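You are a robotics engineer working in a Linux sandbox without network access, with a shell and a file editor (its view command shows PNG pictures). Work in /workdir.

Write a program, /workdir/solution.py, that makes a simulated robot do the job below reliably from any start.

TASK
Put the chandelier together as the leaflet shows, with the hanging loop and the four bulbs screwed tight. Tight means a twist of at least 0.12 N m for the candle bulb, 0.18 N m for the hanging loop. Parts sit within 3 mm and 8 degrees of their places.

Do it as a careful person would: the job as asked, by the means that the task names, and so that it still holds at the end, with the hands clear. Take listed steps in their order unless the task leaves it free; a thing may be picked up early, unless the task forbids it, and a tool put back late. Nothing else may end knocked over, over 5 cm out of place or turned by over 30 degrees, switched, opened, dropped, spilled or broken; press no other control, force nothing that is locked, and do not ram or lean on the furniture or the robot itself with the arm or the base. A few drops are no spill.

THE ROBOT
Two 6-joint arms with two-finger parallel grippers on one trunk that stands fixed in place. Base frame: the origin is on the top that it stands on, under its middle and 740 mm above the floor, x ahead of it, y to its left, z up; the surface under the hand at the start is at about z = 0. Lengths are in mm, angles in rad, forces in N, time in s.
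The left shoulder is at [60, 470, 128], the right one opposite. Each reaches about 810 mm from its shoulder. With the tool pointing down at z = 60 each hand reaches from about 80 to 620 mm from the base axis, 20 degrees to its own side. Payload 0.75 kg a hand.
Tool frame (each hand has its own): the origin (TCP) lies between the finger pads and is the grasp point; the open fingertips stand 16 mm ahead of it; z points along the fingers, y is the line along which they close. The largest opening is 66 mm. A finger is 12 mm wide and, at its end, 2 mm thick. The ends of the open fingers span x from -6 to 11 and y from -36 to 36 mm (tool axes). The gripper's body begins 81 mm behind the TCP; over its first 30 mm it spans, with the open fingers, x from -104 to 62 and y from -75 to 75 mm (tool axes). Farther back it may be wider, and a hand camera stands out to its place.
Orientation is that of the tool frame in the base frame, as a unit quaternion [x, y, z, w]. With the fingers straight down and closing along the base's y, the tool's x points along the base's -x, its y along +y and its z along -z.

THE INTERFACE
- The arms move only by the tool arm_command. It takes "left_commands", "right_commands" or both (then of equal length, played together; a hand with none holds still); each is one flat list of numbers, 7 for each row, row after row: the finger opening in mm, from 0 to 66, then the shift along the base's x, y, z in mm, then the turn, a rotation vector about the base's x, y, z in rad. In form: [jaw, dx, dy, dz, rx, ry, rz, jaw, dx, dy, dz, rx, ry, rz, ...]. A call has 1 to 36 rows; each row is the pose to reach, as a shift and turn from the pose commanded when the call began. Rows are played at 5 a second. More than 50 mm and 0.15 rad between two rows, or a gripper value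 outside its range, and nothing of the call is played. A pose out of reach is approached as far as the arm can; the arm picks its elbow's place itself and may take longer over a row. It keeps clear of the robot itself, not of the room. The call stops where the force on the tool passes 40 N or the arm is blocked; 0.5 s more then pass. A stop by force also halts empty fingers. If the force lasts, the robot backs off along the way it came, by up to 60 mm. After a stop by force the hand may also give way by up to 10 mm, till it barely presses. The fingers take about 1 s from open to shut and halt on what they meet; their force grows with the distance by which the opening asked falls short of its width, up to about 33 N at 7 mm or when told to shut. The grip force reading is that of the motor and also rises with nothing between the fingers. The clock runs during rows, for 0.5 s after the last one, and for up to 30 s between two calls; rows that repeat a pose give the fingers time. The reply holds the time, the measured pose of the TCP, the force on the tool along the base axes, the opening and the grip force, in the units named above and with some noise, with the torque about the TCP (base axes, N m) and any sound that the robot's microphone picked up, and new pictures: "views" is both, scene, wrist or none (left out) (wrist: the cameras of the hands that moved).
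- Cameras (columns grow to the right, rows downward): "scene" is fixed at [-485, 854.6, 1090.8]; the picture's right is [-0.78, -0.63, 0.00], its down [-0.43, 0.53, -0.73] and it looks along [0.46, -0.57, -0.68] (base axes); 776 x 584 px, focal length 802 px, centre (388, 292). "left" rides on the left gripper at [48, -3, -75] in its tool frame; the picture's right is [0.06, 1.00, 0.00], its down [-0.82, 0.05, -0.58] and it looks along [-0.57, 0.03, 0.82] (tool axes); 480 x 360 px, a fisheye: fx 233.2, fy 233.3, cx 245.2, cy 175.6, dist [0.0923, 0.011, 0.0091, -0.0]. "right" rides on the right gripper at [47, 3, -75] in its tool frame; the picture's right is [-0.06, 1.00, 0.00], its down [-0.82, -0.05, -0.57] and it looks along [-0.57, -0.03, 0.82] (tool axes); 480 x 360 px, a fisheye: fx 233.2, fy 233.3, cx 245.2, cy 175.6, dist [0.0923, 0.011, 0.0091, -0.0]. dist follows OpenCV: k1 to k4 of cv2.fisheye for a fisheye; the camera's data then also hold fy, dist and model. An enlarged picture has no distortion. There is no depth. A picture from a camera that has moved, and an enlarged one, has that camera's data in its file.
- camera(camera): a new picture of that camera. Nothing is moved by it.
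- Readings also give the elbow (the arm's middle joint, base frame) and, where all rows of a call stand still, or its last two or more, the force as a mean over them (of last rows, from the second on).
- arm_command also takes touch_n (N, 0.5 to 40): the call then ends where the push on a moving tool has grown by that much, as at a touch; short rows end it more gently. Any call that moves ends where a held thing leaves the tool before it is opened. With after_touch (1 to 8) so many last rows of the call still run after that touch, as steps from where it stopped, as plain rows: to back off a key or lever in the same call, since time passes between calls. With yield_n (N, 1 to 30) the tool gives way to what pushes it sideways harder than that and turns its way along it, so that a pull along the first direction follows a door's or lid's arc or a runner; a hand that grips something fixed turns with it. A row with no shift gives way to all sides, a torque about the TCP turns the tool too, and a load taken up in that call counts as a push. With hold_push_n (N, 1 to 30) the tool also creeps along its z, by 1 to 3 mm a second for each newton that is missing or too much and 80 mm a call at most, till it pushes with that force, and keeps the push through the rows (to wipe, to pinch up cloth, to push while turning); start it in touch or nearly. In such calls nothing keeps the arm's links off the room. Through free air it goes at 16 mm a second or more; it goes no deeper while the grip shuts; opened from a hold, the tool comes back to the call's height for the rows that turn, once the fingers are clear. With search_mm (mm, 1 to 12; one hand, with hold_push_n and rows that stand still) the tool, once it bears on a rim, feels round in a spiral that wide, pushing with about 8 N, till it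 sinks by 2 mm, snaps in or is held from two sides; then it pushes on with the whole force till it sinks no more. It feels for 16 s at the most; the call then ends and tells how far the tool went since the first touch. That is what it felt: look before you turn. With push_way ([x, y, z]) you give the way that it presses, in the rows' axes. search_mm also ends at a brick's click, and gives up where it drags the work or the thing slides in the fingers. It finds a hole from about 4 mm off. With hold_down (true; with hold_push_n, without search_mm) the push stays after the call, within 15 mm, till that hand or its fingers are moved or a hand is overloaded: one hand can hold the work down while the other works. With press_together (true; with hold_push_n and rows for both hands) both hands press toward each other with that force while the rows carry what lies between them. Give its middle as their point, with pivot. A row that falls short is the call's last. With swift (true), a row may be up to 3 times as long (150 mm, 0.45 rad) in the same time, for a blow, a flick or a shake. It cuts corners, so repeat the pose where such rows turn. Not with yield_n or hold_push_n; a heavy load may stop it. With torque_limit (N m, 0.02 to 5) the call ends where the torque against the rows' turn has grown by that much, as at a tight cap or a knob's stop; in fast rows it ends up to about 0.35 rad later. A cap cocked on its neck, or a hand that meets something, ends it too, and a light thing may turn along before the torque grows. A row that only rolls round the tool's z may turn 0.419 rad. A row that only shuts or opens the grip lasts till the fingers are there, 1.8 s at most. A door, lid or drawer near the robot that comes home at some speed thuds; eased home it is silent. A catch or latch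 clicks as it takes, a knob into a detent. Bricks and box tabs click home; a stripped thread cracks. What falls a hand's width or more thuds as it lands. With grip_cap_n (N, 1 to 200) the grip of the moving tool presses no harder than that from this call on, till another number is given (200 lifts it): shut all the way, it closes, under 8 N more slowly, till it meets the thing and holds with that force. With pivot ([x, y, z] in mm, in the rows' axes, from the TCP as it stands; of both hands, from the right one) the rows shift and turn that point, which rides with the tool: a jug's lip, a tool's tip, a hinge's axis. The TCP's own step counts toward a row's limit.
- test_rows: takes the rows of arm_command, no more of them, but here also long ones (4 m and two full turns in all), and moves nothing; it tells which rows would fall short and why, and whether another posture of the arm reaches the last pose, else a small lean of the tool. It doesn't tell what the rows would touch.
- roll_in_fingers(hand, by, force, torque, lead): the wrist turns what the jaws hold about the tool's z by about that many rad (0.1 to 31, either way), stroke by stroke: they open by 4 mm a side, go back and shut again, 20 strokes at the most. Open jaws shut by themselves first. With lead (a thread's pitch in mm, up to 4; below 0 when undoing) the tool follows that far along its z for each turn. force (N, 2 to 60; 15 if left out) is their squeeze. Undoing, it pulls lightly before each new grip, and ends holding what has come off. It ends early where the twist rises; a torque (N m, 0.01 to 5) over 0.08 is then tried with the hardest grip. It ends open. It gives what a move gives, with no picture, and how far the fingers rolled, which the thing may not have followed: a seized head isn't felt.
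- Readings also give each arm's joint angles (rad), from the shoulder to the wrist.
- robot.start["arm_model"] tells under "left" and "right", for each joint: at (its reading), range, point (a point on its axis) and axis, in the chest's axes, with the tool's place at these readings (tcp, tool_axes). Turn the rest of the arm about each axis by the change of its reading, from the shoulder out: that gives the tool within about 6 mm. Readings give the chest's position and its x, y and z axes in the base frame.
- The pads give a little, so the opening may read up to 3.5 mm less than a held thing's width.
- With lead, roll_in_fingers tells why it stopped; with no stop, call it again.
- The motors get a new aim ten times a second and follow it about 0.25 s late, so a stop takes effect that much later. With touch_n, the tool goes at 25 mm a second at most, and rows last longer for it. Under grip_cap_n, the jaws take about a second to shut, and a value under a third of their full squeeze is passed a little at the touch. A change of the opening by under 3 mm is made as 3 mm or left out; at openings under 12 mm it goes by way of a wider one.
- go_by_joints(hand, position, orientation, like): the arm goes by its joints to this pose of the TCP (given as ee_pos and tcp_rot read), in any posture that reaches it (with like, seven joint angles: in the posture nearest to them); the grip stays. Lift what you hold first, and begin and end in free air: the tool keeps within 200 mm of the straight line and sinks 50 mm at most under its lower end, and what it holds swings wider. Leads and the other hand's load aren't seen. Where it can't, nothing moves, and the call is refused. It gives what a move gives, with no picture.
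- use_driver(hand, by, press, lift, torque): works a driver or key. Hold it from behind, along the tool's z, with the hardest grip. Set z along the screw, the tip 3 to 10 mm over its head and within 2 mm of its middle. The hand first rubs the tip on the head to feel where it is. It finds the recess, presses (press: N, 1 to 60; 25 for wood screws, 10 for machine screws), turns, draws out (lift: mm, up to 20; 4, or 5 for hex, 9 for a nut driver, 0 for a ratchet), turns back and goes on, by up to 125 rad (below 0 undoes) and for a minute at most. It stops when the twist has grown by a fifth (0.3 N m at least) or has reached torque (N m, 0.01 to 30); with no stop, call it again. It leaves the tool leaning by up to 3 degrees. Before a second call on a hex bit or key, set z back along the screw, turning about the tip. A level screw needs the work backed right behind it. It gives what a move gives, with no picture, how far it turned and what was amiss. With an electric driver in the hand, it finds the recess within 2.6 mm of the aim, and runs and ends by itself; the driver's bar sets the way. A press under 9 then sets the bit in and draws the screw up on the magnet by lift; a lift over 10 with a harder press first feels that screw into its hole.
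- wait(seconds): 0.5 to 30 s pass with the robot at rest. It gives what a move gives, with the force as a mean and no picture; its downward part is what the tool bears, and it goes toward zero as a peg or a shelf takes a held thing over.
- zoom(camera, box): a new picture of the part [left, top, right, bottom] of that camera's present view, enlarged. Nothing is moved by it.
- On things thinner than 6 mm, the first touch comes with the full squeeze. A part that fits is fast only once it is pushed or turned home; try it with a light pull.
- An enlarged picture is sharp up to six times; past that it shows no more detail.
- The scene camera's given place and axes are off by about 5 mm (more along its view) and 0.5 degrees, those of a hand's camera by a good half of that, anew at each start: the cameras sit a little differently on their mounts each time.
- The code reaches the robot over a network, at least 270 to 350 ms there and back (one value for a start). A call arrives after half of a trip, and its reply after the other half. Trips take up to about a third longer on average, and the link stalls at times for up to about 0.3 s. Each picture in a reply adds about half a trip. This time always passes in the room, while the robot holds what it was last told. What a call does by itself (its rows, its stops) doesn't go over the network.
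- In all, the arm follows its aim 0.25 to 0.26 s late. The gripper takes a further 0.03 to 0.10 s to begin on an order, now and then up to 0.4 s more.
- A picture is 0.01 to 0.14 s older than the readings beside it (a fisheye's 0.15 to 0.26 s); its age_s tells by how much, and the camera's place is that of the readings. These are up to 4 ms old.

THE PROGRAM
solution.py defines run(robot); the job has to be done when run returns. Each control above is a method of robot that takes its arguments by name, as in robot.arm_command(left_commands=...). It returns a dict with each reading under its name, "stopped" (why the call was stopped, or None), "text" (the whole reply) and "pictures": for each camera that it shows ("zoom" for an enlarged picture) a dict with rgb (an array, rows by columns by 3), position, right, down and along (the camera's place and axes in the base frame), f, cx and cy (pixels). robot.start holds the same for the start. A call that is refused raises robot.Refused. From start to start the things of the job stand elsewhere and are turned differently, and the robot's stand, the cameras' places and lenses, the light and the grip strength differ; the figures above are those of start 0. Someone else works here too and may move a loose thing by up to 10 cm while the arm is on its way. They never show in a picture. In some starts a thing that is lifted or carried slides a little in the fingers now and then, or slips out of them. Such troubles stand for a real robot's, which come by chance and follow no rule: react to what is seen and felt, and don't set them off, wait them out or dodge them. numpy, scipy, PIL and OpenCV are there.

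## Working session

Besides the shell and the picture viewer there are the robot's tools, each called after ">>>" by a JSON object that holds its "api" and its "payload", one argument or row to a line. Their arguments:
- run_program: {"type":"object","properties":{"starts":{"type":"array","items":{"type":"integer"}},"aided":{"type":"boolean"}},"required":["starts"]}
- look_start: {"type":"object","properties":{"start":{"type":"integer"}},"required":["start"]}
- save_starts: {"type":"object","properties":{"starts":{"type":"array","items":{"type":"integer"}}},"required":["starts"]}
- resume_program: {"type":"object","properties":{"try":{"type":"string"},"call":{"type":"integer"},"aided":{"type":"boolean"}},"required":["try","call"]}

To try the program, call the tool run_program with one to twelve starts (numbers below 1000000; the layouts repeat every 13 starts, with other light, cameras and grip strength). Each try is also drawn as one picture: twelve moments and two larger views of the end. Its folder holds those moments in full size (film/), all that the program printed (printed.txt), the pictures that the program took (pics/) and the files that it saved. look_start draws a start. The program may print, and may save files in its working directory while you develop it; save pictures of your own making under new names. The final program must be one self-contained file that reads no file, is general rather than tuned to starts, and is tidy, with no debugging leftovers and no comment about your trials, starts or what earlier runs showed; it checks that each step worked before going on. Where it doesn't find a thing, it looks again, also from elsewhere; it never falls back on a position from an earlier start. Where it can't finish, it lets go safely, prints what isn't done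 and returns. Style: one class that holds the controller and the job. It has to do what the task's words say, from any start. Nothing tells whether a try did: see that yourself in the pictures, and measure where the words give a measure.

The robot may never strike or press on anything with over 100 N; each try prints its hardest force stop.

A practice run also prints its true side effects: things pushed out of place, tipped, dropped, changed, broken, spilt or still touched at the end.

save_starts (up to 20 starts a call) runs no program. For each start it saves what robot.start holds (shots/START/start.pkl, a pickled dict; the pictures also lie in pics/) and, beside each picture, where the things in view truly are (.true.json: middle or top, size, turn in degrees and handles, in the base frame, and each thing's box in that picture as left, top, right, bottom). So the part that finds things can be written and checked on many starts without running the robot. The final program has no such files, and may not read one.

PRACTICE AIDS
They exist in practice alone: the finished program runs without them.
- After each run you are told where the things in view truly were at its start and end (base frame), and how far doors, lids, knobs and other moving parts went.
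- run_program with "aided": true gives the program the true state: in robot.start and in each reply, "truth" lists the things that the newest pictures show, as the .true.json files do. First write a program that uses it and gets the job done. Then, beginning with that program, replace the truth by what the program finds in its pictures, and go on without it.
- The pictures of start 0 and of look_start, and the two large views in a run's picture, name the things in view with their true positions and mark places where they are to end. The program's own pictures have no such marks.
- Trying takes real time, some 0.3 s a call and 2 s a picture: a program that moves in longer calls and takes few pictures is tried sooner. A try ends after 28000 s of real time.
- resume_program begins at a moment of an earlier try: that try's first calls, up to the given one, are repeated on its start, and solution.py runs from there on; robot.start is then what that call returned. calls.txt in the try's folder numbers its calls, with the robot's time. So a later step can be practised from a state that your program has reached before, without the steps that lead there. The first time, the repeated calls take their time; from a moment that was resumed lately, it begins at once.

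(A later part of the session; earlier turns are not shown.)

```bash
cd /workdir && sed -n 1,420p core.py
```

```text
"""Puts the chandelier together with two arms and their hand cameras.

Every picture is matched against models of the parts. One Kalman filter turns the matches into the
places of the parts, their places in the fingers, and the errors of the joints and camera mounts.
Poses are 4 x 4 matrices in the base frame; lengths are in mm and angles in rad.
"""
from types import SimpleNamespace as Record

import cv2
import numpy as np
from scipy.linalg import block_diag
from scipy.ndimage import maximum_filter1d
from scipy.spatial.transform import Rotation

UP = np.array([0.0, 0.0, 1.0])


# ---------------------------------------------------------------- Poses

def turn(vector):
    return Rotation.from_rotvec(vector).as_matrix()


def turn_vector(matrix):
    return Rotation.from_matrix(matrix).as_rotvec()


def unit(vectors):
    return vectors / np.linalg.norm(vectors, axis=-1, keepdims=True)


def pose(position=(0, 0, 0), axes=np.eye(3)):
    matrix = np.eye(4)
    matrix[:3, :3], matrix[:3, 3] = axes, position
    return matrix


def inverse(matrix):
    return pose(-matrix[:3, 3] @ matrix[:3, :3], matrix[:3, :3].T)


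def apply(matrix, points):
    return np.asarray(points) @ matrix[:3, :3].T + matrix[:3, 3]


def raised(matrix, height):
    return pose(height * UP) @ matrix


def drawn_back(tool, height):
    """The tool drawn back along its fingers till it has risen by this height."""
    return tool @ pose(height / tool[2, 2] * UP)


def nudged(matrix, twist):
    """The pose shifted by twist[:3] and turned about its own origin by twist[3:]."""
    return pose(matrix[:3, 3] + twist[:3], turn(twist[3:]) @ matrix[:3, :3])


def difference(a, b):
    """The twist that takes pose b to pose a."""
    return np.r_[a[:3, 3] - b[:3, 3], turn_vector(a[:3, :3] @ b[:3, :3].T)]


def line(start, goal, step, swing=0.1):
    """Evenly spaced poses from start to goal, the start left out."""
    twist = difference(goal, start)
    count = int(max(np.linalg.norm(twist[:3]) / step, np.linalg.norm(twist[3:]) / swing)) + 1
    return [nudged(start, twist * (k + 1) / count) for k in range(count)]


def carry(lever):
    """Maps the twist of a point to that of another point on the same body, 'lever' away."""
    matrix = np.eye(6)
    matrix[:3, 3:] = np.cross(np.eye(3), lever).T
    return matrix


def hand_axes(heading, lean):
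    """Tool axes with the camera facing 'heading' and the fingers leaning that way from straight down."""
    return turn(heading * UP) @ turn([0, -lean, 0]) @ np.diag([-1.0, 1.0, -1.0])


def forward(arm, joints):
    """The tool's pose at these joint angles, its Jacobian and a point on each joint's axis."""
    link, axes, points = np.eye(4), [], []
    for point, axis, rotation in zip(arm.points, arm.axes, turn(arm.axes * (joints - arm.at)[:, None])):
        axes.append(link[:3, :3] @ axis)
        points.append(apply(link, point))
        link = link @ pose(point - rotation @ point, rotation)
    tool, axes, points = link @ arm.home, np.array(axes), np.array(points)
    return tool, np.vstack([np.cross(axes, tool[:3, 3] - points).T, axes.T]), points


def solve(arm, tool, joints):
    """The joint angles for this pose of the tool, in the posture nearest to the given ones."""
    weights = np.array([1, 1, 1, 200, 200, 200])
    for _ in range(40):
        reached, jacobian, _ = forward(arm, joints)
        miss, jacobian = weights * difference(tool, reached), weights[:, None] * jacobian
        if np.linalg.norm(miss) < 0.01:
            break
        step = np.linalg.solve(jacobian.T @ jacobian + 4 * np.eye(6), jacobian.T @ miss)
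        joints = joints + step * min(1, 0.4 / np.abs(step).max())
    return joints


# ---------------------------------------------------------------- Shapes

def turned(material, section, place=np.eye(4)):
    """A piece that is round about its z. The section is a loop of (radius, height, sharp edge)."""
    section = np.array(section, float)
    corners, sharp = section[:, :2], section[:, 2] > 0
    sides = np.roll(corners, -1, axis=0) - corners
    normals = unit(sides[:, ::-1] * [1, -1])
    before = np.roll(normals, 1, axis=0)
    outward = (before + normals) / (1 + (before * normals).sum(1, keepdims=True))
    middle = (corners[:, 1].min() + corners[:, 1].max()) / 2
    around = np.arange(8) * np.pi / 4
    rims = [(corners[:, 0].max() * np.cos(a), corners[:, 0].max() * np.sin(a), z)
            for a in around for z in (corners[:, 1].min(), corners[:, 1].max())]
    return Record(material=material, place=place, rims=np.array(rims), corners=corners, sharp=sharp, sides=sides, normals=normals,
                  core=corners - 0.15 * outward * np.where(corners[:, :1] > 0, 1, [0, 1]), middle=middle * UP,
                  size=np.linalg.norm(corners - [0, middle], axis=1).max())


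def hides(piece, points, eye):
    """Which of the points the piece hides from the eye, all in the piece's own axes."""
    way = eye - points
    (r, z), (dr, dz) = piece.core.T, (np.roll(piece.core, -1, axis=0) - piece.core).T
    dz = np.where(np.abs(dz) < 1e-3, 1e-3, dz)
    rise = np.where(np.abs(way[:, 2:]) < 1e-2, 1e-2, way[:, 2:])
    slant = way[:, :2] / rise
    level = points[:, None, :2] + slant[:, None] * (z - points[:, 2:])[..., None]
    drift = slant[:, None] * dz[:, None]
    a = (drift ** 2).sum(-1) - dr ** 2 + 1e-12
    b = (level * drift).sum(-1) - r * dr
    square = b ** 2 - a * ((level ** 2).sum(-1) - r ** 2)
    hidden = np.zeros(len(points), bool)
    for sign in (-1, 1):
        share = (sign * np.sqrt(np.maximum(square, 0)) - b) / a
        ahead = (z + share * dz - points[:, 2:]) / rise
        hidden |= ((square > 0) & (share >= 0) & (share <= 1) & (ahead > 0) & (ahead < 1)).any(1)
    return hidden


def outline(piece, eye, spacing):
    """The edges that the eye sees, in the piece's own axes: points, their outward normals square
    to the line of sight, and whether the background lies beyond them."""
    distance, heading = np.hypot(eye[0], eye[1]), np.arctan2(eye[1], eye[0])
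    lean = distance * piece.normals[:, 0]
    offset = (piece.normals * (piece.corners - [0, eye[2]])).sum(1)
    rows = []
    for i, (r, z) in enumerate(piece.corners):
        if r > 0:
            count = int(np.clip(2 * np.pi * r / spacing, 12, 120))
            angle = (np.arange(count) + 0.5) * 2 * np.pi / count
            faces = [lean[k] * np.cos(angle) > offset[k] for k in (i - 1, i)]
            convex = piece.sides[i - 1] @ piece.normals[i] > 0
            angle = angle[(faces[0] != faces[1]) & convex | faces[0] & faces[1] & piece.sharp[i]]
            rim = [r, z, *(piece.normals[i - 1] + piece.normals[i]), 0, 1, 0]
            rows += [[a, *rim] for a in angle]
        if lean[i] > abs(offset[i]):
            count = int(np.linalg.norm(piece.sides[i]) / spacing + 0.5)
            angle, flank = np.arccos(offset[i] / lean[i]), [*piece.normals[i], piece.sides[i, 0], 0, piece.sides[i, 1]]
            rows += [[a, *(piece.corners[i] + (k + 0.5) / count * piece.sides[i]), *flank]
                     for k in range(count) for a in (-angle, angle)]
    angle, r, z, out_r, out_z, way_r, way_around, way_z = np.reshape(rows, (-1, 8)).T[..., None]
    radial = np.hstack([np.cos(angle + heading), np.sin(angle + heading), 0 * angle])
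    points = r * radial + z * UP
    normals = unit(np.cross(points - eye, way_r * radial + way_around * np.cross(UP, radial) + way_z * UP))
    normals *= np.where((normals * (out_r * radial + out_z * UP)).sum(1, keepdims=True) < 0, -1, 1)
    seen = ~hides(piece, points, eye)
    points, normals = points[seen], normals[seen]
    return points, normals, ~hides(piece, eye + 3 * (points + 0.6 * normals - eye), eye)


ROD, POSTS = pose(), [pose((88.39 * x, 88.39 * y, 0)) for x, y in ((1, 1), (-1, 1), (-1, -1), (1, -1))]
SHOULDER, POST_TOP, ROD_TOP = 42.0, 113.0, 150.7
HUB = turned("brass", [(0, 0, 0), (27, 0, 0), (33.3, 10, 1), (33.3, 25.5, 1), (19, 36, 0), (20, 36, 1),
                       (20, SHOULDER, 1), (0, SHOULDER, 0)])
POST = [(0, SHOULDER, 0), (9.5, SHOULDER, 1), (9.5, POST_TOP - 1, 0), (8.5, POST_TOP, 0), (7.2, POST_TOP, 0),
        (6.2, POST_TOP - 1, 1), (6.2, POST_TOP - 15, 0), (0, POST_TOP - 15, 0)]
FLANGE = [(0, SHOULDER - 3, 0), (16, SHOULDER - 3, 1), (16, SHOULDER, 1), (0, SHOULDER, 0)]
RING = [(16 + 3.45 * np.cos(a), 3.45 * np.sin(a), 0) for a in np.arange(12) * np.pi / 6]
PIECES = {
    "frame": [HUB, *[turned("black", POST, place) for place in POSTS],
              *[turned("brass", FLANGE, place) for place in POSTS],
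              turned(None, [(0, SHOULDER, 0), (5, SHOULDER, 0), (5, 138, 0), (0, 138, 0)]),
              turned("brass", [(0, 138, 0), (5, 138, 1), (5, ROD_TOP - 1.5, 1), (3.9, ROD_TOP, 1), (0, ROD_TOP, 0)])],
    "vase": [turned("teal", [(5.5, 0, 0), (18, 0, 0), (24.3, 8, 0), (27.2, 16, 0), (27.1, 26, 0), (24.4, 38, 0),
                             (18.7, 52, 0), (13, 68, 1), (6.5, 68, 1), (5.5, 67, 1)])],
    "bead": [turned("brown", [(5.5, 0, 0), (11, 0, 0), (15.9, 5, 0), (17.3, 11, 0), (17.3, 17, 0), (15.9, 23, 0),
                              (11, 28, 1), (6.6, 28, 1), (5.5, 26.9, 1)])],
    "loop": [turned("brass", [(0, 0, 0), (13.4, 0, 1), (13.4, 15, 1), (8, 20, 1), (0, 20, 0)]),
             turned("brass", RING, pose((0, 0, 36), turn([np.pi / 2, 0, 0])))],
    "dish": [turned("brass", [(10.2, 0, 0), (21.5, 0, 1), (29, 7.5, 1), (29, 17, 1), (27.8, 17, 0), (27.8, 8.5, 1),
                              (21, 2.3, 1), (10.2, 2.3, 0)])],
    "collar": [turned("black", [(10.1, 0, 0), (15, 0, 0), (16.2, 2.3, 0), (16.2, 13.7, 0), (15, 16, 1), (11, 16, 1),
                                (10.1, 15.1, 1)])],
    "sleeve": [turned("cream", [(10.6, 0, 0), (13, 0, 1), (13, 50, 1), (10.6, 50, 1)])],
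    "bulb": [turned("white", [(0, 13.5, 0), (8.8, 13.5, 1), (10.6, 21.4, 0), (14.9, 31.4, 0), (16.8, 36.4, 0),
                              (17.5, 43.4, 0), (16.3, 59.4, 0), (10.8, 73.4, 0), (4.6, 86.3, 0), (2.5, 88, 0), (0, 88, 0)]),
             turned("white", [(0, 0, 0), (3, 0, 0), (5.65, 2.5, 0), (5.65, 13.5, 0), (0, 13.5, 0)])],
}
COUNTS = {"bulb": 4, "vase": 1, "dish": 4, "loop": 1, "bead": 1, "collar": 4, "sleeve": 4}
IN_RACK = 6.0

# How each kind is held: its width, the height on it that is gripped, where that lies in the tool's axes,
# the force, and how far above its seat it is let go. The collar's keeps the fingertips out of the dish.
GRIPS = {
    "vase": Record(width=54.4, height=23, point=(2, 0, 10), force=25, drop=1),
    "bead": Record(width=34.6, height=14, point=(2, 0, 7), force=25, drop=1),
    "loop": Record(width=26.8, height=10, point=(0.5, 0, 10.5), force=30, drop=-1),
    "dish": Record(width=58.0, height=12, point=(2, 0, 7.5), force=22, drop=1),
    "collar": Record(width=32.4, height=10, point=(2, 0, 9.5), force=25, drop=10),
    "sleeve": Record(width=26.0, height=34, point=(2, 0, 4), force=15, drop=1),
    "bulb": Record(width=35.0, height=45, point=(0.5, 0, 4), force=22, drop=-1),
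    "post": Record(width=19.0, height=90, point=(2, 0, 4), force=20, drop=0),
}

# The threads: the height of the part when it is screwed home, the pitch, and in N m the rise of the twist
# that ends a stroke and the twist that the part is then given, well over the 0.18 and 0.12 asked for.
THREADS = {"loop": Record(home=138.0, pitch=1.5, stop=0.25, twist=0.34),
           "bulb": Record(home=98.0, pitch=2.54, stop=0.17, twist=0.22)}

# The leaflet's steps: the kind of part, the rod or post, the height where it enters, the height where it rests.
STEPS = ([(kind, ROD, ROD_TOP, rest) for kind, rest in (("vase", 42), ("bead", 110), ("loop", 145.7))]
         + [(kind, post, POST_TOP, rest) for kind, rest in (("dish", 42.3), ("collar", 45), ("sleeve", 61), ("bulb", 106.3))
            for post in POSTS])
LEAFLET = Record(width=420.0, length=297.0, slope=np.radians(50))

# A cone around a finger, from its tip backward, for when the other hand's camera sees it.
FINGER_CONE = turned(None, [(0, 0, 0), (6, 0, 0), (26, 76, 0), (0, 76, 0)])

# The outline of a finger as its camera sees it, in the tool's axes, with y counted from its face.
FINGER = np.array([(12.8, 18, -14), (7.2, 3.2, 16), (7.2, 0, 16), (-2.25, 0, 16), (-21.1, 5.4, -34)])


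def finger_outline(side, opening):
    return (FINGER + [0, opening / 2, 0]) * [1, side, 1]


def behind_fingers(points, eye, opening):
    """Which of the points a finger hides from the eye, all in the tool's axes."""
    rays, hidden = unit(points - eye), np.zeros(len(points), bool)
    for side in (-1, 1):
        corners = finger_outline(side, opening) - eye
        borders = side * unit(np.cross(corners[[1, 3, 4]], corners[[0, 2, 3]]))
        hidden |= (rays @ borders.T > -0.012).all(1) & (side * points[:, 1] > opening / 2 - 3)
    return hidden


# ---------------------------------------------------------------- Pictures

CELL = 2.0
TABLE = np.mgrid[-90:520:CELL, -600:600:CELL, 0:1][..., 0].transpose(1, 2, 0)


def above(value, limit, width):
    """A soft threshold that goes from 0 to 1 within 'width' on either side of the limit."""
    return np.clip(0.5 + (value - limit) / (2 * width), 0, 1)


def lens(data):
    """The lens of a picture, with the camera's pose as the robot reads it."""
    axes = Rotation.from_matrix(np.column_stack([data["right"], data["down"], data["along"]])).as_matrix()
    return Record(pose=pose(data["position"], axes), size=np.array(data["rgb"].shape[1::-1]),
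                  focal=np.array([data["f"], data.get("fy", data["f"])], float),
                  centre=np.array([data["cx"], data["cy"]]) - 0.5,
                  bend=np.r_[data["dist"][::-1], 1] if data.get("model") == "fisheye" else None)


def project(picture, points):
    local = (np.asarray(points, float) - picture.pose[:3, 3]) @ picture.pose[:3, :3]
    if picture.bend is None:
        return local[..., :2] / np.maximum(local[..., 2:], 1e-3) * picture.focal + picture.centre
    off = np.maximum(np.linalg.norm(local[..., :2], axis=-1, keepdims=True), 1e-9)
    angle = np.arctan2(off, local[..., 2:])
    bent = angle * np.polyval(picture.bend, np.minimum(angle, 1.4) ** 2)
    return local[..., :2] / off * bent * picture.focal + picture.centre


def ground(picture, pixels, height=0.0):
    """Where the rays of these pixels meet a level plane."""
    flat = (np.asarray(pixels, float) - picture.centre) / picture.focal
    if picture.bend is not None:
        bent = angle = np.maximum(np.linalg.norm(flat, axis=-1, keepdims=True), 1e-9)
        for _ in range(8):
            angle = bent / np.polyval(picture.bend, angle ** 2)
        flat = flat / bent * np.tan(angle)
    rays = np.concatenate([flat, np.ones_like(flat[..., :1])], -1) @ picture.pose[:3, :3].T
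    return picture.pose[:3, 3] + rays * (height - picture.pose[2, 3]) / np.minimum(rays[..., 2:], -1e-3)


def inside(picture, pixels, margin=4):
    return ((pixels >= margin) & (pixels <= picture.size - 1 - margin)).all(-1)


def sample(image, pixels):
    flat = np.asarray(pixels, np.float32).reshape(-1, 2)
    block = np.resize(flat, (len(flat) // 1024 + 1, 1024, 2))
    values = cv2.remap(image, block, None, cv2.INTER_LINEAR, borderMode=cv2.BORDER_REPLICATE)
    return values.reshape(-1, *image.shape[2:])[:len(flat)].reshape(*pixels.shape[:-1], *image.shape[2:])


def sort_colours(picture, rgb, wood):
    """Gives the picture a map of each material. Colours are taken relative to the table's wood,
    which is looked for near the colour it had before; that colour is returned."""
    rgb = np.asarray(rgb, np.float32)
    picture.tones = np.sqrt(cv2.GaussianBlur(rgb, (0, 0), 0.7) + 8) * 16
    across, down = (cv2.Sobel(picture.tones, cv2.CV_32F, *order, scale=1 / 8) for order in ((1, 0), (0, 1)))
    slopes = (across + 1j * down) ** 2
    picture.grain = slopes.sum(2) / (np.abs(slopes).sum(2) + 25)
    logs = np.log(cv2.GaussianBlur(rgb, (0, 0), 0.9) + 12)
    colour = np.dstack([logs[..., 0] - logs[..., 1], logs[..., 1] - logs[..., 2], logs[..., 1]])
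    grid = np.mgrid[2:picture.size[0]:6, 2:picture.size[1]:6].reshape(2, -1).T
    x, y, _ = ground(picture, grid).T
    samples = colour[grid[:, 1], grid[:, 0]][(x > -60) & (x < 480) & (np.abs(y) < 560)]
    wood, widths = (np.array([0.19, 0.33, 5.0]), (0.12, 0.07, 0.04)) if wood is None else (wood, (0.06, 0.04))
    for width in widths:
        alike = (np.abs(samples - wood) < [width, 2 * width, 0.7]).all(1)
        if alike.sum() > 200:
            wood = np.median(samples[alike], axis=0)
    red, yellow, light = np.moveaxis(colour - wood.astype(np.float32), -1, 0)
    pure_red, pure_yellow = red + 0.11 * light, yellow + 0.35 * light
    lit, pale = above(light, -1.15, 0.2), above(-pure_red, 0.04, 0.02) * above(red, -0.24, 0.04)
    picture.materials = {
        "black": above(-light, 0.95, 0.3) * above(-yellow, -0.8, 0.2),
        "brass": above(pure_yellow, 0.3, 0.18) * lit * above(0.06 * yellow - red, -0.17, 0.04),
        "cream": pale * lit * above(pure_yellow, -0.15, 0.05),
        "white": pale * above(light, -0.5, 0.2) * above(-pure_yellow, 0.09, 0.04),
        "teal": above(-red, 0.17, 0.08) * above(yellow - 0.3 * red, -0.36, 0.06) * above(-light, -0.05, 0.15),
        "brown": (above(pure_red - 0.04 * yellow, 0.07, 0.03) * above(light, -1.45, 0.2)
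                  * above(-pure_yellow, -0.65, 0.2)),
    }
    return wood


def edge_points(picture, material, points, normals, outer):
    """Edge points with their pixels, their normals in the picture, and their 'gain': how many
    pixels each moves along that normal for a millimetre along each base axis."""
    pixels = project(picture, points)
    slopes = np.stack([project(picture, points + 0.05 * axis) - pixels for axis in np.eye(3)], 1) / 0.05
    across = np.linalg.solve(slopes.transpose(0, 2, 1) @ slopes + 1e-9 * np.eye(2),
                             slopes.transpose(0, 2, 1) @ normals[..., None])[..., 0]
    scale = 1 / np.maximum(np.linalg.norm(across, axis=1, keepdims=True), 1e-9)
    return Record(material=material, points=points, pixels=pixels, normals=across * scale,
                  gains=normals * scale, outer=outer)


def piece_edges(picture, piece, place, hidden=None, spacing=2.5):
    """The edges of a piece at this place. Those for which hidden(points) holds are left out."""
    eye = apply(inverse(place), picture.pose[:3, 3])
    spacing *= np.linalg.norm(eye - piece.middle) / picture.focal[0]
    points, normals, outer = outline(piece, eye, spacing)
    points, normals = apply(place, points), normals @ place[:3, :3].T
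    seen = np.ones(len(points), bool) if hidden is None else inside(picture, project(picture, points)) & ~hidden(points)
    return edge_points(picture, piece.material, points[seen], normals[seen], outer[seen])


def finger_edges(picture, tool, side, opening):
    corners, points, normals = apply(tool, finger_outline(side, opening)), [], []
    for start, count in ((0, 14), (2, 6), (3, 14)):
        way = corners[start + 1] - corners[start]
        points.append(corners[start] + (np.arange(count)[:, None] + 0.8) / (count + 0.6) * way)
        normals.append(side * unit(np.cross(points[-1] - picture.pose[:3, 3], way)))
    points, normals = np.vstack(points), np.vstack(normals)
    seen = inside(picture, project(picture, points))
    return edge_points(picture, "black", points[seen], normals[seen], np.ones(seen.sum(), bool))


def across_edges(image, edges, reach):
    """The image along each edge's normal, pixel by pixel, smoothed along the edge."""
    line = edges.pixels[:, None] + np.arange(-reach, reach + 1)[:, None] * edges.normals[:, None]
    aside = edges.normals[:, None, ::-1] * [1.2, -1.2]
    return sum(sample(image, line + k * aside) for k in (-1, 0, 1)) / 3


def measure(picture, edges, reach):
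    """Looks for the edges up to 'reach' pixels from where they are expected. Gives the share of the
    outline that was found, and the normal equations for a twist about the edges' middle."""
    span, rows = int(reach * 1.42) + 4, np.arange(len(edges.pixels))
    tones = across_edges(picture.tones, edges, span + 1)
    slope = np.linalg.norm(tones[:, 2:] - tones[:, :-2], axis=-1) / 2
    material = across_edges(picture.materials[edges.material], edges, span + 3)
    within, beyond = np.maximum(material[:, 1:-5], material[:, 2:-4]), (material[:, 5:-1] + material[:, 6:]) / 2
    deeper = maximum_filter1d(material, 7, axis=1, origin=3)[:, 2:-4]
    likeness = np.where(edges.outer[:, None], np.clip(np.maximum(within, 0.6 * deeper) - beyond, 0, 1),
                        0.6 * np.maximum(within, beyond))
    evidence = slope / (slope + 4) * (0.2 + 0.8 * likeness)

    steps = np.arange(-reach, reach + 0.1, 0.5 if reach < 4 else 1)
    shifts = np.stack(np.meshgrid(steps, steps), -1).reshape(-1, 2)
    part, whole = np.modf(shifts @ edges.normals.T + span)
    scores = (evidence[rows, whole.astype(int)] * (1 - part) + evidence[rows, whole.astype(int) + 1] * part).mean(1)
    shift = shifts[np.argmax(scores * (1 - 0.15 * (shifts ** 2).sum(1) / reach ** 2))]

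    before, here, after = slope[:, :-2], slope[:, 1:-1], slope[:, 2:]
    offsets = np.arange(1 - span, span) + np.clip((after - before) / np.maximum(4 * here - 2 * (before + after), 1e-6),
                                                  -0.5, 0.5)
    merit = np.where((here > before) & (here >= after), evidence[:, 1:-1], 0)
    merit = merit * np.exp(-0.35 * (offsets - (edges.normals @ shift)[:, None]) ** 2)
    offsets, merit = offsets[rows, merit.argmax(1)], merit.max(1)
    trust = np.clip((merit - 0.08) / 0.4, 0, 1) * np.where(edges.outer, 1, 0.4)
    for _ in range(3):
        weights = trust / (1 + ((offsets - edges.normals @ shift) / 0.7) ** 2)
        weighted = edges.normals.T * weights
        shift = np.linalg.solve(weighted @ edges.normals + 0.1 * np.eye(2), weighted @ offsets + 0.1 * shift)
    found = (np.abs(offsets - edges.normals @ shift) < 1.2) & (merit > 0.25)

    # All edges of a piece share errors: of its model, and of how far its colour bleeds outward.
    middle = edges.points.mean(0)
    pixel = np.linalg.norm(middle - picture.pose[:3, 3]) / picture.focal[0]
    shared = np.diag(np.r_[[0.05 + 0.12 * pixel] * 3, [0.012] * 3, 0.25 + 0.08 / pixel] ** 2)
    design = np.column_stack([edges.gains, np.cross(edges.points - middle, edges.gains), edges.outer])
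    weighted = design.T * weights / 0.5 ** 2
    discount = np.linalg.inv(np.eye(7) + weighted @ design @ shared)
    return Record(share=np.average(found, weights=1 + edges.outer), middle=middle, shift=shift,
                  matrix=(discount @ weighted @ design)[:6, :6], vector=(discount @ weighted @ offsets)[:6])
```

```bash
cd /workdir && sed -n 420,830p core.py
```

```text
                  matrix=(discount @ weighted @ design)[:6, :6], vector=(discount @ weighted @ offsets)[:6])


def share_found(fits):
    """The share of a body's outline that these fits of its pieces found close to where it was expected."""
    counts = np.array([fit.edges.outer.sum() for fit in fits])
    return counts @ [fit.share * (np.abs(fit.shift).max() < 2.5) for fit in fits] / max(counts.sum(), 1)


def overall(shares):
    """One share for several pictures. The best of them counts most."""
    return (np.mean(shares, axis=0) + np.max(shares, axis=0)) / 2


def presence(picture, piece, stance, tile=60):
    """For each pixel, how well colour and edges fit the piece with its middle there, standing in
    this stance. It is NaN where the picture cannot tell."""
    layers = picture.materials[piece.material], picture.grain.real, picture.grain.imag
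    middle, scores = apply(stance, piece.middle), np.full(picture.size[::-1], np.nan, np.float32)
    for left, top in np.mgrid[:picture.size[0]:tile, :picture.size[1]:tile].reshape(2, -1).T:
        pixel = np.array([left, top]) + tile // 2
        spot = ground(picture, pixel, middle[2])
        distance = np.linalg.norm(spot - picture.pose[:3, 3])
        if not 2.5 * piece.size < distance < 2.5 * picture.focal[0]:
            continue
        half = int(1.5 * piece.size * picture.focal[0] / distance) + 10
        first, last = np.maximum([top - half, left - half], 0), np.array([top, left]) + tile + half
        window = np.s_[first[0]:last[0], first[1]:last[1]]
        scores[top:top + tile, left:left + tile] = 0
        if (layers[0][window] > 0.4).sum() < 12:
            continue
        edges = piece_edges(picture, piece, pose(spot - middle) @ stance, spacing=1.5)
        kernels = np.zeros((3, 2 * half + 1, 2 * half + 1), np.float32)
        depth = max(1.5, 1.5 * picture.focal[0] / distance)
        weights = np.where(edges.outer, 1, 0.6)
        grain = (edges.normals @ [1, 1j]) ** 2 * weights / weights.sum()
        inward = edges.outer / edges.outer.sum()
        for layer, offset, values in ((0, -depth, inward), (0, depth, -inward), (1, 0, grain.real), (2, 0, grain.imag)):
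            cells = np.round(edges.pixels - pixel + offset * edges.normals).clip(-half, half).astype(int) + half
            np.add.at(kernels[layer], (cells[:, 1], cells[:, 0]), values)
        colour, *sides = (cv2.filter2D(layer[window], -1, kernel, borderType=cv2.BORDER_CONSTANT)
                          for layer, kernel in zip(layers, kernels))
        patch = np.maximum(sum(sides), 0) * (0.3 + np.maximum(colour, 0))
        scores[top:top + tile, left:left + tile] = patch[top - first[0]:, left - first[1]:][:tile, :tile]
    return scores


def on_table(picture, image, height):
    """The image's values for the points at this height above the table; NaN where they are out of sight."""
    points, to_tool = TABLE + height * UP, picture.mount @ inverse(picture.pose)
    pixels = project(picture, points)
    hidden = behind_fingers(apply(to_tool, points.reshape(-1, 3)), picture.mount[:3, 3], picture.opening)
    return np.where(inside(picture, pixels, 12) & ~hidden.reshape(TABLE.shape[:2]), sample(image, pixels), np.nan)


def fused(maps):
    """The mean of maps of the table, held down where few of them have a value."""
    total = sum(cv2.dilate(np.nan_to_num(scores), np.ones((3, 3))) * np.isfinite(scores) for scores in maps)
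    return total / (np.isfinite(maps).sum(0) + 0.7)


def best_pose(headings, scores_for):
    """The best score on the maps of the table that scores_for(heading) gives, and the pose there."""
    best = (0, None)
    for heading in headings:
        scores = scores_for(heading)
        if scores.max() > best[0]:
            best = scores.max(), pose(TABLE.reshape(-1, 3)[scores.argmax()], turn(heading * UP))
    return best


def find_frame(picture):
    """The score and pose of the frame that best explains the picture's hub and posts."""
    maps = [np.nan_to_num(on_table(picture, presence(picture, piece, np.eye(4)), piece.middle[2]))
            for piece in PIECES["frame"][:2]]
    hub, post = [(scores + 2 * cv2.dilate(scores, np.ones((7, 7)))) / 3 for scores in maps]

    def scores_for(heading):
        shifts = [np.round(-turn(heading * UP)[:2] @ place[:3, 3] / CELL).astype(int) for place in POSTS]
        return (2 * hub + sum(np.roll(post, shift, axis=(0, 1)) for shift in shifts)) / 6

    return best_pose(np.radians(np.arange(-45, 45, 2)), scores_for)


def find_leaflet(pictures):
    """The score and pose of the middle of the leaflet's foot, with x pointing away from the reader."""
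    white = fused([on_table(picture, picture.materials["white"], 0) for picture in pictures]).astype(np.float32)
    cells = np.mgrid[-130:131, -130:131].transpose(1, 2, 0) * CELL

    def scores_for(heading):
        behind, aside = np.moveaxis(cells @ turn(heading * UP)[:2, :2], -1, 0)
        depth = np.minimum(behind, LEAFLET.width / 2 - np.abs(aside))
        kernel = np.sign(depth) * (np.abs(depth) < 15) * (behind < 60)
        return cv2.filter2D(white, -1, kernel / (kernel > 0).sum(), borderType=cv2.BORDER_CONSTANT) * (TABLE[..., 0] > 200)

    return best_pose(np.radians(np.arange(-40, 41, 2)), scores_for)
# ---------------------------------------------------------------- The robot

OPEN, SCREW_OPENING = 66.0, 54.0
STROKE = 4.0
REACH = 580.0
HEADINGS = np.radians(np.arange(0, 360, 10))
WANDER = 0.002
SLACK = np.array([5.0, 8.0, 7.0, 1.5, 1.5, 3.0]) / 1000
SCATTER = np.array([2.5, 4.0, 3.5, 2.0, 2.0, 2.5]) / 1000
LEANS = (0.0, 0.15, 0.3, 0.4, 0.5, 0.6, -0.2, -0.35, -0.5)

# Views of the frame (distance, swing, lean) and of an arm's half of the table (x, y, swing, lean).
FRAME_VIEWS = [(400, 0, 0.3), (330, 0.8, 0.25), (300, -0.7, 0.1), (360, -0.3, 0.4), (340, 0.4, 0.1), (430, 0.3, 0.45)]
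TABLE_VIEWS = [(90, 220, -0.9, -0.1), (130, 330, -1.2, -0.3), (330, 420, -0.2, -0.1), (290, 300, 0, -0.1),
               (300, 200, 0.9, 0.15)]
SIDE_VIEWS = [(distance, swing, lean) for distance in (250, 320, 400) for swing in np.linspace(-1.6, 1.6, 17)
              for lean in (0.2, 0.5, 0.8)]

# Balls (x, y, z, radius) that fill the hand, in the tool's axes; a finger's y counts from its face.
FINGER_BALLS = np.array([(0, 1.5, 13.5, 2.5), (5, 1.5, 13.5, 2.5), (-3, 3.5, 3, 4), (7, 3.5, 3, 4), (-6, 6, -10, 6),
                         (9, 6, -10, 6), (-9, 10, -30, 10), (12, 10, -30, 10), (-13, 14, -57, 15), (16, 14, -57, 15)])
HAND_BALLS = np.array([*[(x, y, -97, 17) for x in (-15, 15) for y in (-60, -30, 0, 30, 60)], (47, 0, -88, 17),
                       (-80, 0, -108, 28), (-50, 0, -120, 25), (0, 0, -130, 38), (0, 0, -170, 35), (0, 0, -200, 35)])

# Upright cylinders (x, y, radius, bottom, top) around the robot's leaning mast, and (radius, top) of an arm's foot.
MAST = [(0, 0, 47, -50, 60), (-8, 0, 40, 60, 140), (-35, 0, 28, 140, 230), (-65, 0, 28, 230, 330), (-95, 0, 28, 330, 430)]
FOOT = [(100, 22), (62, 160)]


class Setback(Exception):
    """A step did not work."""


class Assembler:
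    """The controller and the job."""

    def __init__(self, robot):
        self.robot = robot
        self.spread = np.zeros((0, 0))
        self.bodies = []
        self.arms = [self.new_arm(name) for name in ("left", "right")]
        self.frame = self.new_body("frame")
        self.parts = [self.new_body(kind) for kind, count in COUNTS.items() for _ in range(count)]
        self.loop = next(part for part in self.parts if part.kind == "loop")
        self.fixtures = MAST + [(*arm.points[1, :2], radius, -50, top) for arm in self.arms for radius, top in FOOT]
        self.leaflet, self.holes = None, []
        self.seats = [Record(kind=kind, parent=self.frame, place=place, entry=entry, rest=rest,
                             part=None, done=False, attempts=0) for kind, place, entry, rest in STEPS]
        self.read(robot.start)

    def other(self, arm):
        return self.arms[arm is self.arms[0]]

    # ------------------------------------------------------------ What is known, and how well

    def new_slot(self, deviations):
        slot = slice(len(self.spread), len(self.spread) + len(deviations))
        self.spread = np.pad(self.spread, (0, len(deviations)))
        self.spread[slot, slot] = np.diag(np.square(deviations))
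        return slot

    def new_body(self, kind, parent=None, place=None, deviations=(0,) * 6):
        """A rigid thing. Its pose is relative to its parent, and None while it is not found."""
        self.bodies.append(Record(kind=kind, parent=parent, pose=place, slot=self.new_slot(deviations),
                                  seen=0, last=None, tried=[], puts=0))
        return self.bodies[-1]

    def new_arm(self, name):
        """An arm. Its errors are six lasting joint offsets, six passing ones, and its foot's shift."""
        start, used = self.robot.start, [0, 1, 3, 4, 5, 6]
        model, chest = start["arm_model"][name], np.array(start["chest position"])
        arm = Record(kind="hand", name=name, used=used, at=np.array(model["at"])[used],
                     limits=np.array(model["range"])[used], points=np.array(model["point"])[used] + chest,
                     axes=unit(np.array(model["axis"])[used]),
                     home=pose(model["tcp"] + chest, Rotation.from_matrix(np.transpose(model["tool_axes"])).as_matrix()),
                     errors=np.zeros(15), slot=self.new_slot([0.035] * 6 + [WANDER] * 6 + [3] * 3),
                     order=OPEN, load=None, wood=None, slack=SLACK.copy(), lag=np.r_[np.zeros(12), 0.02, 0.02],
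                     lag_spread=np.diag(np.r_[3, 3, 6, [0.015] * 3, 2 * SCATTER, 0.01, 0.01] ** 2))
        arm.aim, arm.joints, arm.joints_seen = arm.home, arm.at, arm.at
        self.learn_lag(arm, arm.at)
        arm.lens = lens(start["pictures"][name])
        arm.mount = inverse(arm.home) @ arm.lens.pose
        arm.camera = self.new_body("camera", arm, arm.mount, [3] * 3 + [0.006] * 3)
        return arm

    def read(self, reply):
        for arm in self.arms:
            joints = np.array(reply[arm.name + "_joint angles"])[arm.used]
            tool, jacobian, _ = forward(arm, joints)
            lever = jacobian[:3]
            arm.joints = joints + lever.T @ np.linalg.solve(lever @ lever.T + 300 ** 2 * np.eye(3),
                                                            reply[arm.name + "_ee_pos"] - tool[:3, 3])
            arm.opening = reply[arm.name + "_gripper_width"]
        return reply

    def locate(self, body):
        """A body's pose in the base frame, and the twist that each entry of the state gives it."""
        change = np.zeros((6, len(self.spread)))
        if body is None:
            return np.eye(4), change
        if body.kind == "hand":
            tool, jacobian, _ = forward(body, body.joints + body.errors[:6] + body.errors[6:12])
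            change[:, body.slot] = np.hstack([jacobian, jacobian, np.eye(6, 3)])
            return pose(body.errors[12:]) @ tool, change
        parent, parent_change = self.locate(body.parent)
        place = parent @ body.pose
        change[:, body.slot] = np.kron(np.eye(2), parent[:3, :3])
        return place, change + carry(place[:3, 3] - parent[:3, 3]) @ parent_change

    def where(self, body):
        return self.locate(body)[0]

    def known(self):
        return [body for body in [self.frame, *self.parts] if body.pose is not None]

    def correct(self, step):
        for arm in self.arms:
            arm.errors = arm.errors + step[arm.slot]
        for body in self.bodies:
            if body.pose is not None:
                body.pose = nudged(body.pose, step[body.slot])

    def doubt(self, body, deviations):
        self.spread[body.slot, body.slot] += np.diag(np.square(deviations))

    def assume(self, body, parent, place, deviations):
        """Puts a body at a pose relative to a parent and forgets what was known of it."""
        body.parent, body.pose = parent, place
        self.spread[body.slot], self.spread[:, body.slot] = 0, 0
        self.doubt(body, deviations)

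    def let_errors_wander(self, arm):
        """The passing errors of the joints fade as the arm moves, and new ones take their place."""
        moved, arm.joints_seen = np.abs(arm.joints - arm.joints_seen), arm.joints
        kept = np.exp(-moved.max() / 1.5) * (1 - 0.03 * np.minimum(moved / 0.002, 1))
        index = np.arange(6, 12) + arm.slot.start
        arm.errors[6:12] *= kept
        self.spread[index] *= kept[:, None]
        self.spread[:, index] *= kept
        self.spread[index, index] += (1 - kept ** 2) * WANDER ** 2

    # ------------------------------------------------------------ Seeing

    def take_picture(self, arm, target=None, radius=None):
        """A picture from this hand; with a target, an enlarged one of that radius around it."""
        if target is None:
            data = self.robot.camera(camera=arm.name)["pictures"][arm.name]
        else:
            view = arm.lens
            view.pose = self.where(arm.camera)
            half = np.clip(radius * view.focal[0] / np.linalg.norm(target - view.pose[:3, 3]), 45, 175)
            middle = np.clip(project(view, target), half, view.size - half)
            data = self.robot.zoom(camera=arm.name, box=[int(v) for v in (*middle - half, *middle + half)])
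            data = data["pictures"]["zoom"]
        picture = lens(data)
        arm.joints = solve(arm, picture.pose @ inverse(arm.mount), arm.joints)
        for hand in self.arms:
            self.let_errors_wander(hand)
        picture.arm, picture.joints, picture.opening, picture.maps = arm, arm.joints, arm.opening, {}
        picture.pose, picture.mount = self.where(arm.camera), arm.camera.pose
        arm.wood = sort_colours(picture, data["rgb"], arm.wood)
        return picture

    def hidden(self, picture, pieces, own, points):
        """Which of the points are hidden by the fingers, or by a piece other than their own."""
        arm, eye = picture.arm, picture.pose[:3, 3]
        to_tool = arm.camera.pose @ inverse(picture.pose)
        hidden, rays = behind_fingers(apply(to_tool, points), apply(to_tool, eye), arm.opening), unit(points - eye)
        for entry in pieces:
            if entry is not own:
                near = ~hidden & (np.linalg.norm(np.cross(rays, entry.middle - eye), axis=1) < entry.piece.size)
                if near.any():
                    hidden[near] = hides(entry.piece, apply(entry.back, points[near]), apply(entry.back, eye))
        return hidden

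    def pieces_in_view(self, picture):
        other, pieces = self.other(picture.arm), []
        fingers = [Record(**{**vars(FINGER_CONE), "place": pose((2.5, side * (other.opening / 2 + 2), 17),
                                                                turn([np.pi + 0.2 * side, 0, 0]))}) for side in (-1, 1)]
        for body in [*self.known(), other]:
            whole, change = self.locate(body)
            for piece in PIECES.get(body.kind, fingers):
                place = whole @ piece.place
                middle = apply(place, piece.middle)
                depth = (middle - picture.pose[:3, 3]) @ picture.pose[:3, 2]
                if depth > 10 and inside(picture, project(picture, middle), -piece.size * picture.focal[0] / depth):
                    pieces.append(Record(body=body, piece=piece, place=place, back=inverse(place), middle=middle,
                                         origin=whole[:3, 3], change=change))
        return pieces

    def observe(self, picture, spread, reach):
        """Measures each piece that should be in the picture, as far around as its place is in doubt."""
        arm = picture.arm
        picture.pose, camera_change = self.locate(arm.camera)
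        eye, pieces = picture.pose[:3, 3], self.pieces_in_view(picture)
        wanted = [(entry.body, entry.origin, entry.change,
                   piece_edges(picture, entry.piece, entry.place, lambda p: self.hidden(picture, pieces, entry, p)))
                  for entry in pieces if entry.piece.material]
        if arm.load is None:
            tool, change = self.locate(arm)
            wanted += [(arm, tool[:3, 3], change, finger_edges(picture, tool, side, arm.opening)) for side in (-1, 1)]
        fits = []
        for body, origin, change, edges in wanted:
            if edges.outer.sum() >= 8:
                middle = edges.points.mean(0)
                link = carry(middle - origin) @ change - carry(middle - eye) @ camera_change
                doubt = np.sqrt(((edges.gains @ link[:3] @ spread @ link[:3].T) * edges.gains).sum(1).max())
                fit = measure(picture, edges, int(np.clip(3 * doubt + 1, 2, reach)))
                fit.body, fit.picture, fit.link, fit.edges = body, picture, link, edges
                fits.append(fit)
        return fits

    def weigh(self, fits, moved):
        """The step of the state that best agrees with the fits, leaving odd ones aside, and the
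        spread after it. 'moved' is how far the state has already gone for this picture."""
        step = np.zeros(len(moved))
        for tolerance in (600, 150, 40, 10):
            matrix, vector = np.zeros_like(self.spread), np.zeros(len(moved))
            for fit in fits:
                rest = fit.vector - fit.matrix @ fit.link @ step
                weight = 1.0
                if step.any():
                    weight = 1 / (1 + rest @ np.linalg.solve(fit.matrix + 1e-6 * np.eye(6), rest) / tolerance)
                matrix += weight * fit.link.T @ fit.matrix @ fit.link
                vector += weight * fit.link.T @ fit.vector
            spread = np.linalg.solve(np.eye(len(moved)) + self.spread @ matrix, self.spread)
            step = spread @ (vector + matrix @ moved) - moved
        return step, (spread + spread.T) / 2

    def match(self, pictures, guess=None, reach=24):
        """Corrects the state by pictures of one moment, and notes for each body how well it was seen.
        A guess (body, pose) tells where in the first picture the search is to begin."""
        moved, spread = np.zeros(len(self.spread)), self.spread
        if guess:
            (place, change), (camera, camera_change) = self.locate(guess[0]), self.locate(pictures[0].arm.camera)
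            matrix = np.diag([1, 1, 0.1, 100, 100, 2000])
            fit = Record(matrix=matrix, vector=matrix @ difference(guess[1], place),
                         link=change - carry(place[:3, 3] - camera[:3, 3]) @ camera_change)
            moved = self.weigh([fit], moved)[0]
            self.correct(moved)
        for turn_number in range(7):
            fits = [fit for picture in pictures for fit in
                    self.observe(picture, spread + self.spread * 0.1 ** turn_number, max(3, reach >> turn_number))]
            step, spread = self.weigh([fit for fit in fits if fit.share > 0.3], moved)
            self.correct(step)
            moved += step
            if turn_number and all(np.abs(fit.edges.gains @ fit.link[:3] @ step).max() < 0.5 for fit in fits):
                break
        self.spread = spread
        for picture in pictures:
            picture.pose = self.where(picture.arm.camera)
        for body in self.known():
            body.seen = overall([share_found([fit for fit in fits if fit.body is body and fit.picture is picture])
                                 for picture in pictures])
        return fits

    def ranked(self, pictures, piece, places, reach):
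        """A body's possible poses, first those at which the pictures show this piece of it best."""
        return sorted(places, key=lambda place: -sum(
            measure(picture, piece_edges(picture, piece, place @ piece.place), reach).share ** 2 for picture in pictures))

    def fit_ring(self, pictures, place, angles):
        """The loop's pose, turned by that one of these angles at which the pictures show its ring best."""
        return self.ranked(pictures, PIECES["loop"][1], [place @ pose(axes=turn(angle * UP)) for angle in angles], 4)[0]

    def snapshot(self):
        return self.spread.copy(), [arm.errors.copy() for arm in self.arms], [(body.pose, body.seen) for body in self.bodies]

    def restore(self, snapshot):
        self.spread = snapshot[0].copy()
        for arm, errors in zip(self.arms, snapshot[1]):
            arm.errors = errors.copy()
        for body, entry in zip(self.bodies, snapshot[2]):
            body.pose, body.seen = entry

    def match_load(self, pictures, part):
        """Matches pictures of a load. If it is not seen well it may have slid or tilted in the
        fingers, so the likeliest such poses are tried too."""
        before, held = self.snapshot(), part.pose
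        self.match(pictures)
        if part.seen > 0.7:
            return
        results = [(part.seen + 0.1, self.snapshot())]
        tool, pivot = self.where(part.parent), pose(apply(held, GRIPS[part.kind].height * UP))
        places = [tool @ pivot @ pose(slide * UP, turn([0, tilt, 0])) @ inverse(pivot) @ held
                  for tilt in np.linspace(-0.5, 0.5, 11) for slide in (-4, 0, 4, 8)]
        for place in self.ranked(pictures, PIECES[part.kind][0], places, 14)[:3]:
            self.restore(before)
            self.assume(part, part.parent, inverse(tool) @ place, [2.5, 0.6, 2.5, 0.02, 0.06, 0.1 * (part.kind == "loop")])
            self.match(pictures)
            results.append((part.seen, self.snapshot()))
        self.restore(max(results, key=lambda entry: entry[0])[1])

    def look(self, arm):
        """Takes a picture and corrects the state by it."""
        picture = self.take_picture(arm)
        self.match([picture])
        return picture

    def look_closely(self, arms, target, bodies, radius=65):
        """Looks at a point with each of these hands. Tells whether all the bodies were seen."""
        pictures, loop = [self.take_picture(arm, target, radius) for arm in arms], self.loop
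        if loop.pose is not None and np.linalg.norm(self.where(loop)[:3, 3] - target) < 0.6 * radius:
            doubt = np.sqrt(self.spread[loop.slot, loop.slot][5, 5])
            if doubt > 0.06:
                place = self.fit_ring(pictures, self.where(loop), np.linspace(-4, 4, 25) * min(doubt, 0.4))
                loop.pose = inverse(self.where(loop.parent)) @ place
        if bodies[0] is arms[0].load:
            self.match_load(pictures, bodies[0])
        else:
            self.match(pictures)
        return all(body.seen > 0.3 for body in bodies)
    # ------------------------------------------------------------ Moving

    def readings_for(self, arm, tool, near):
```

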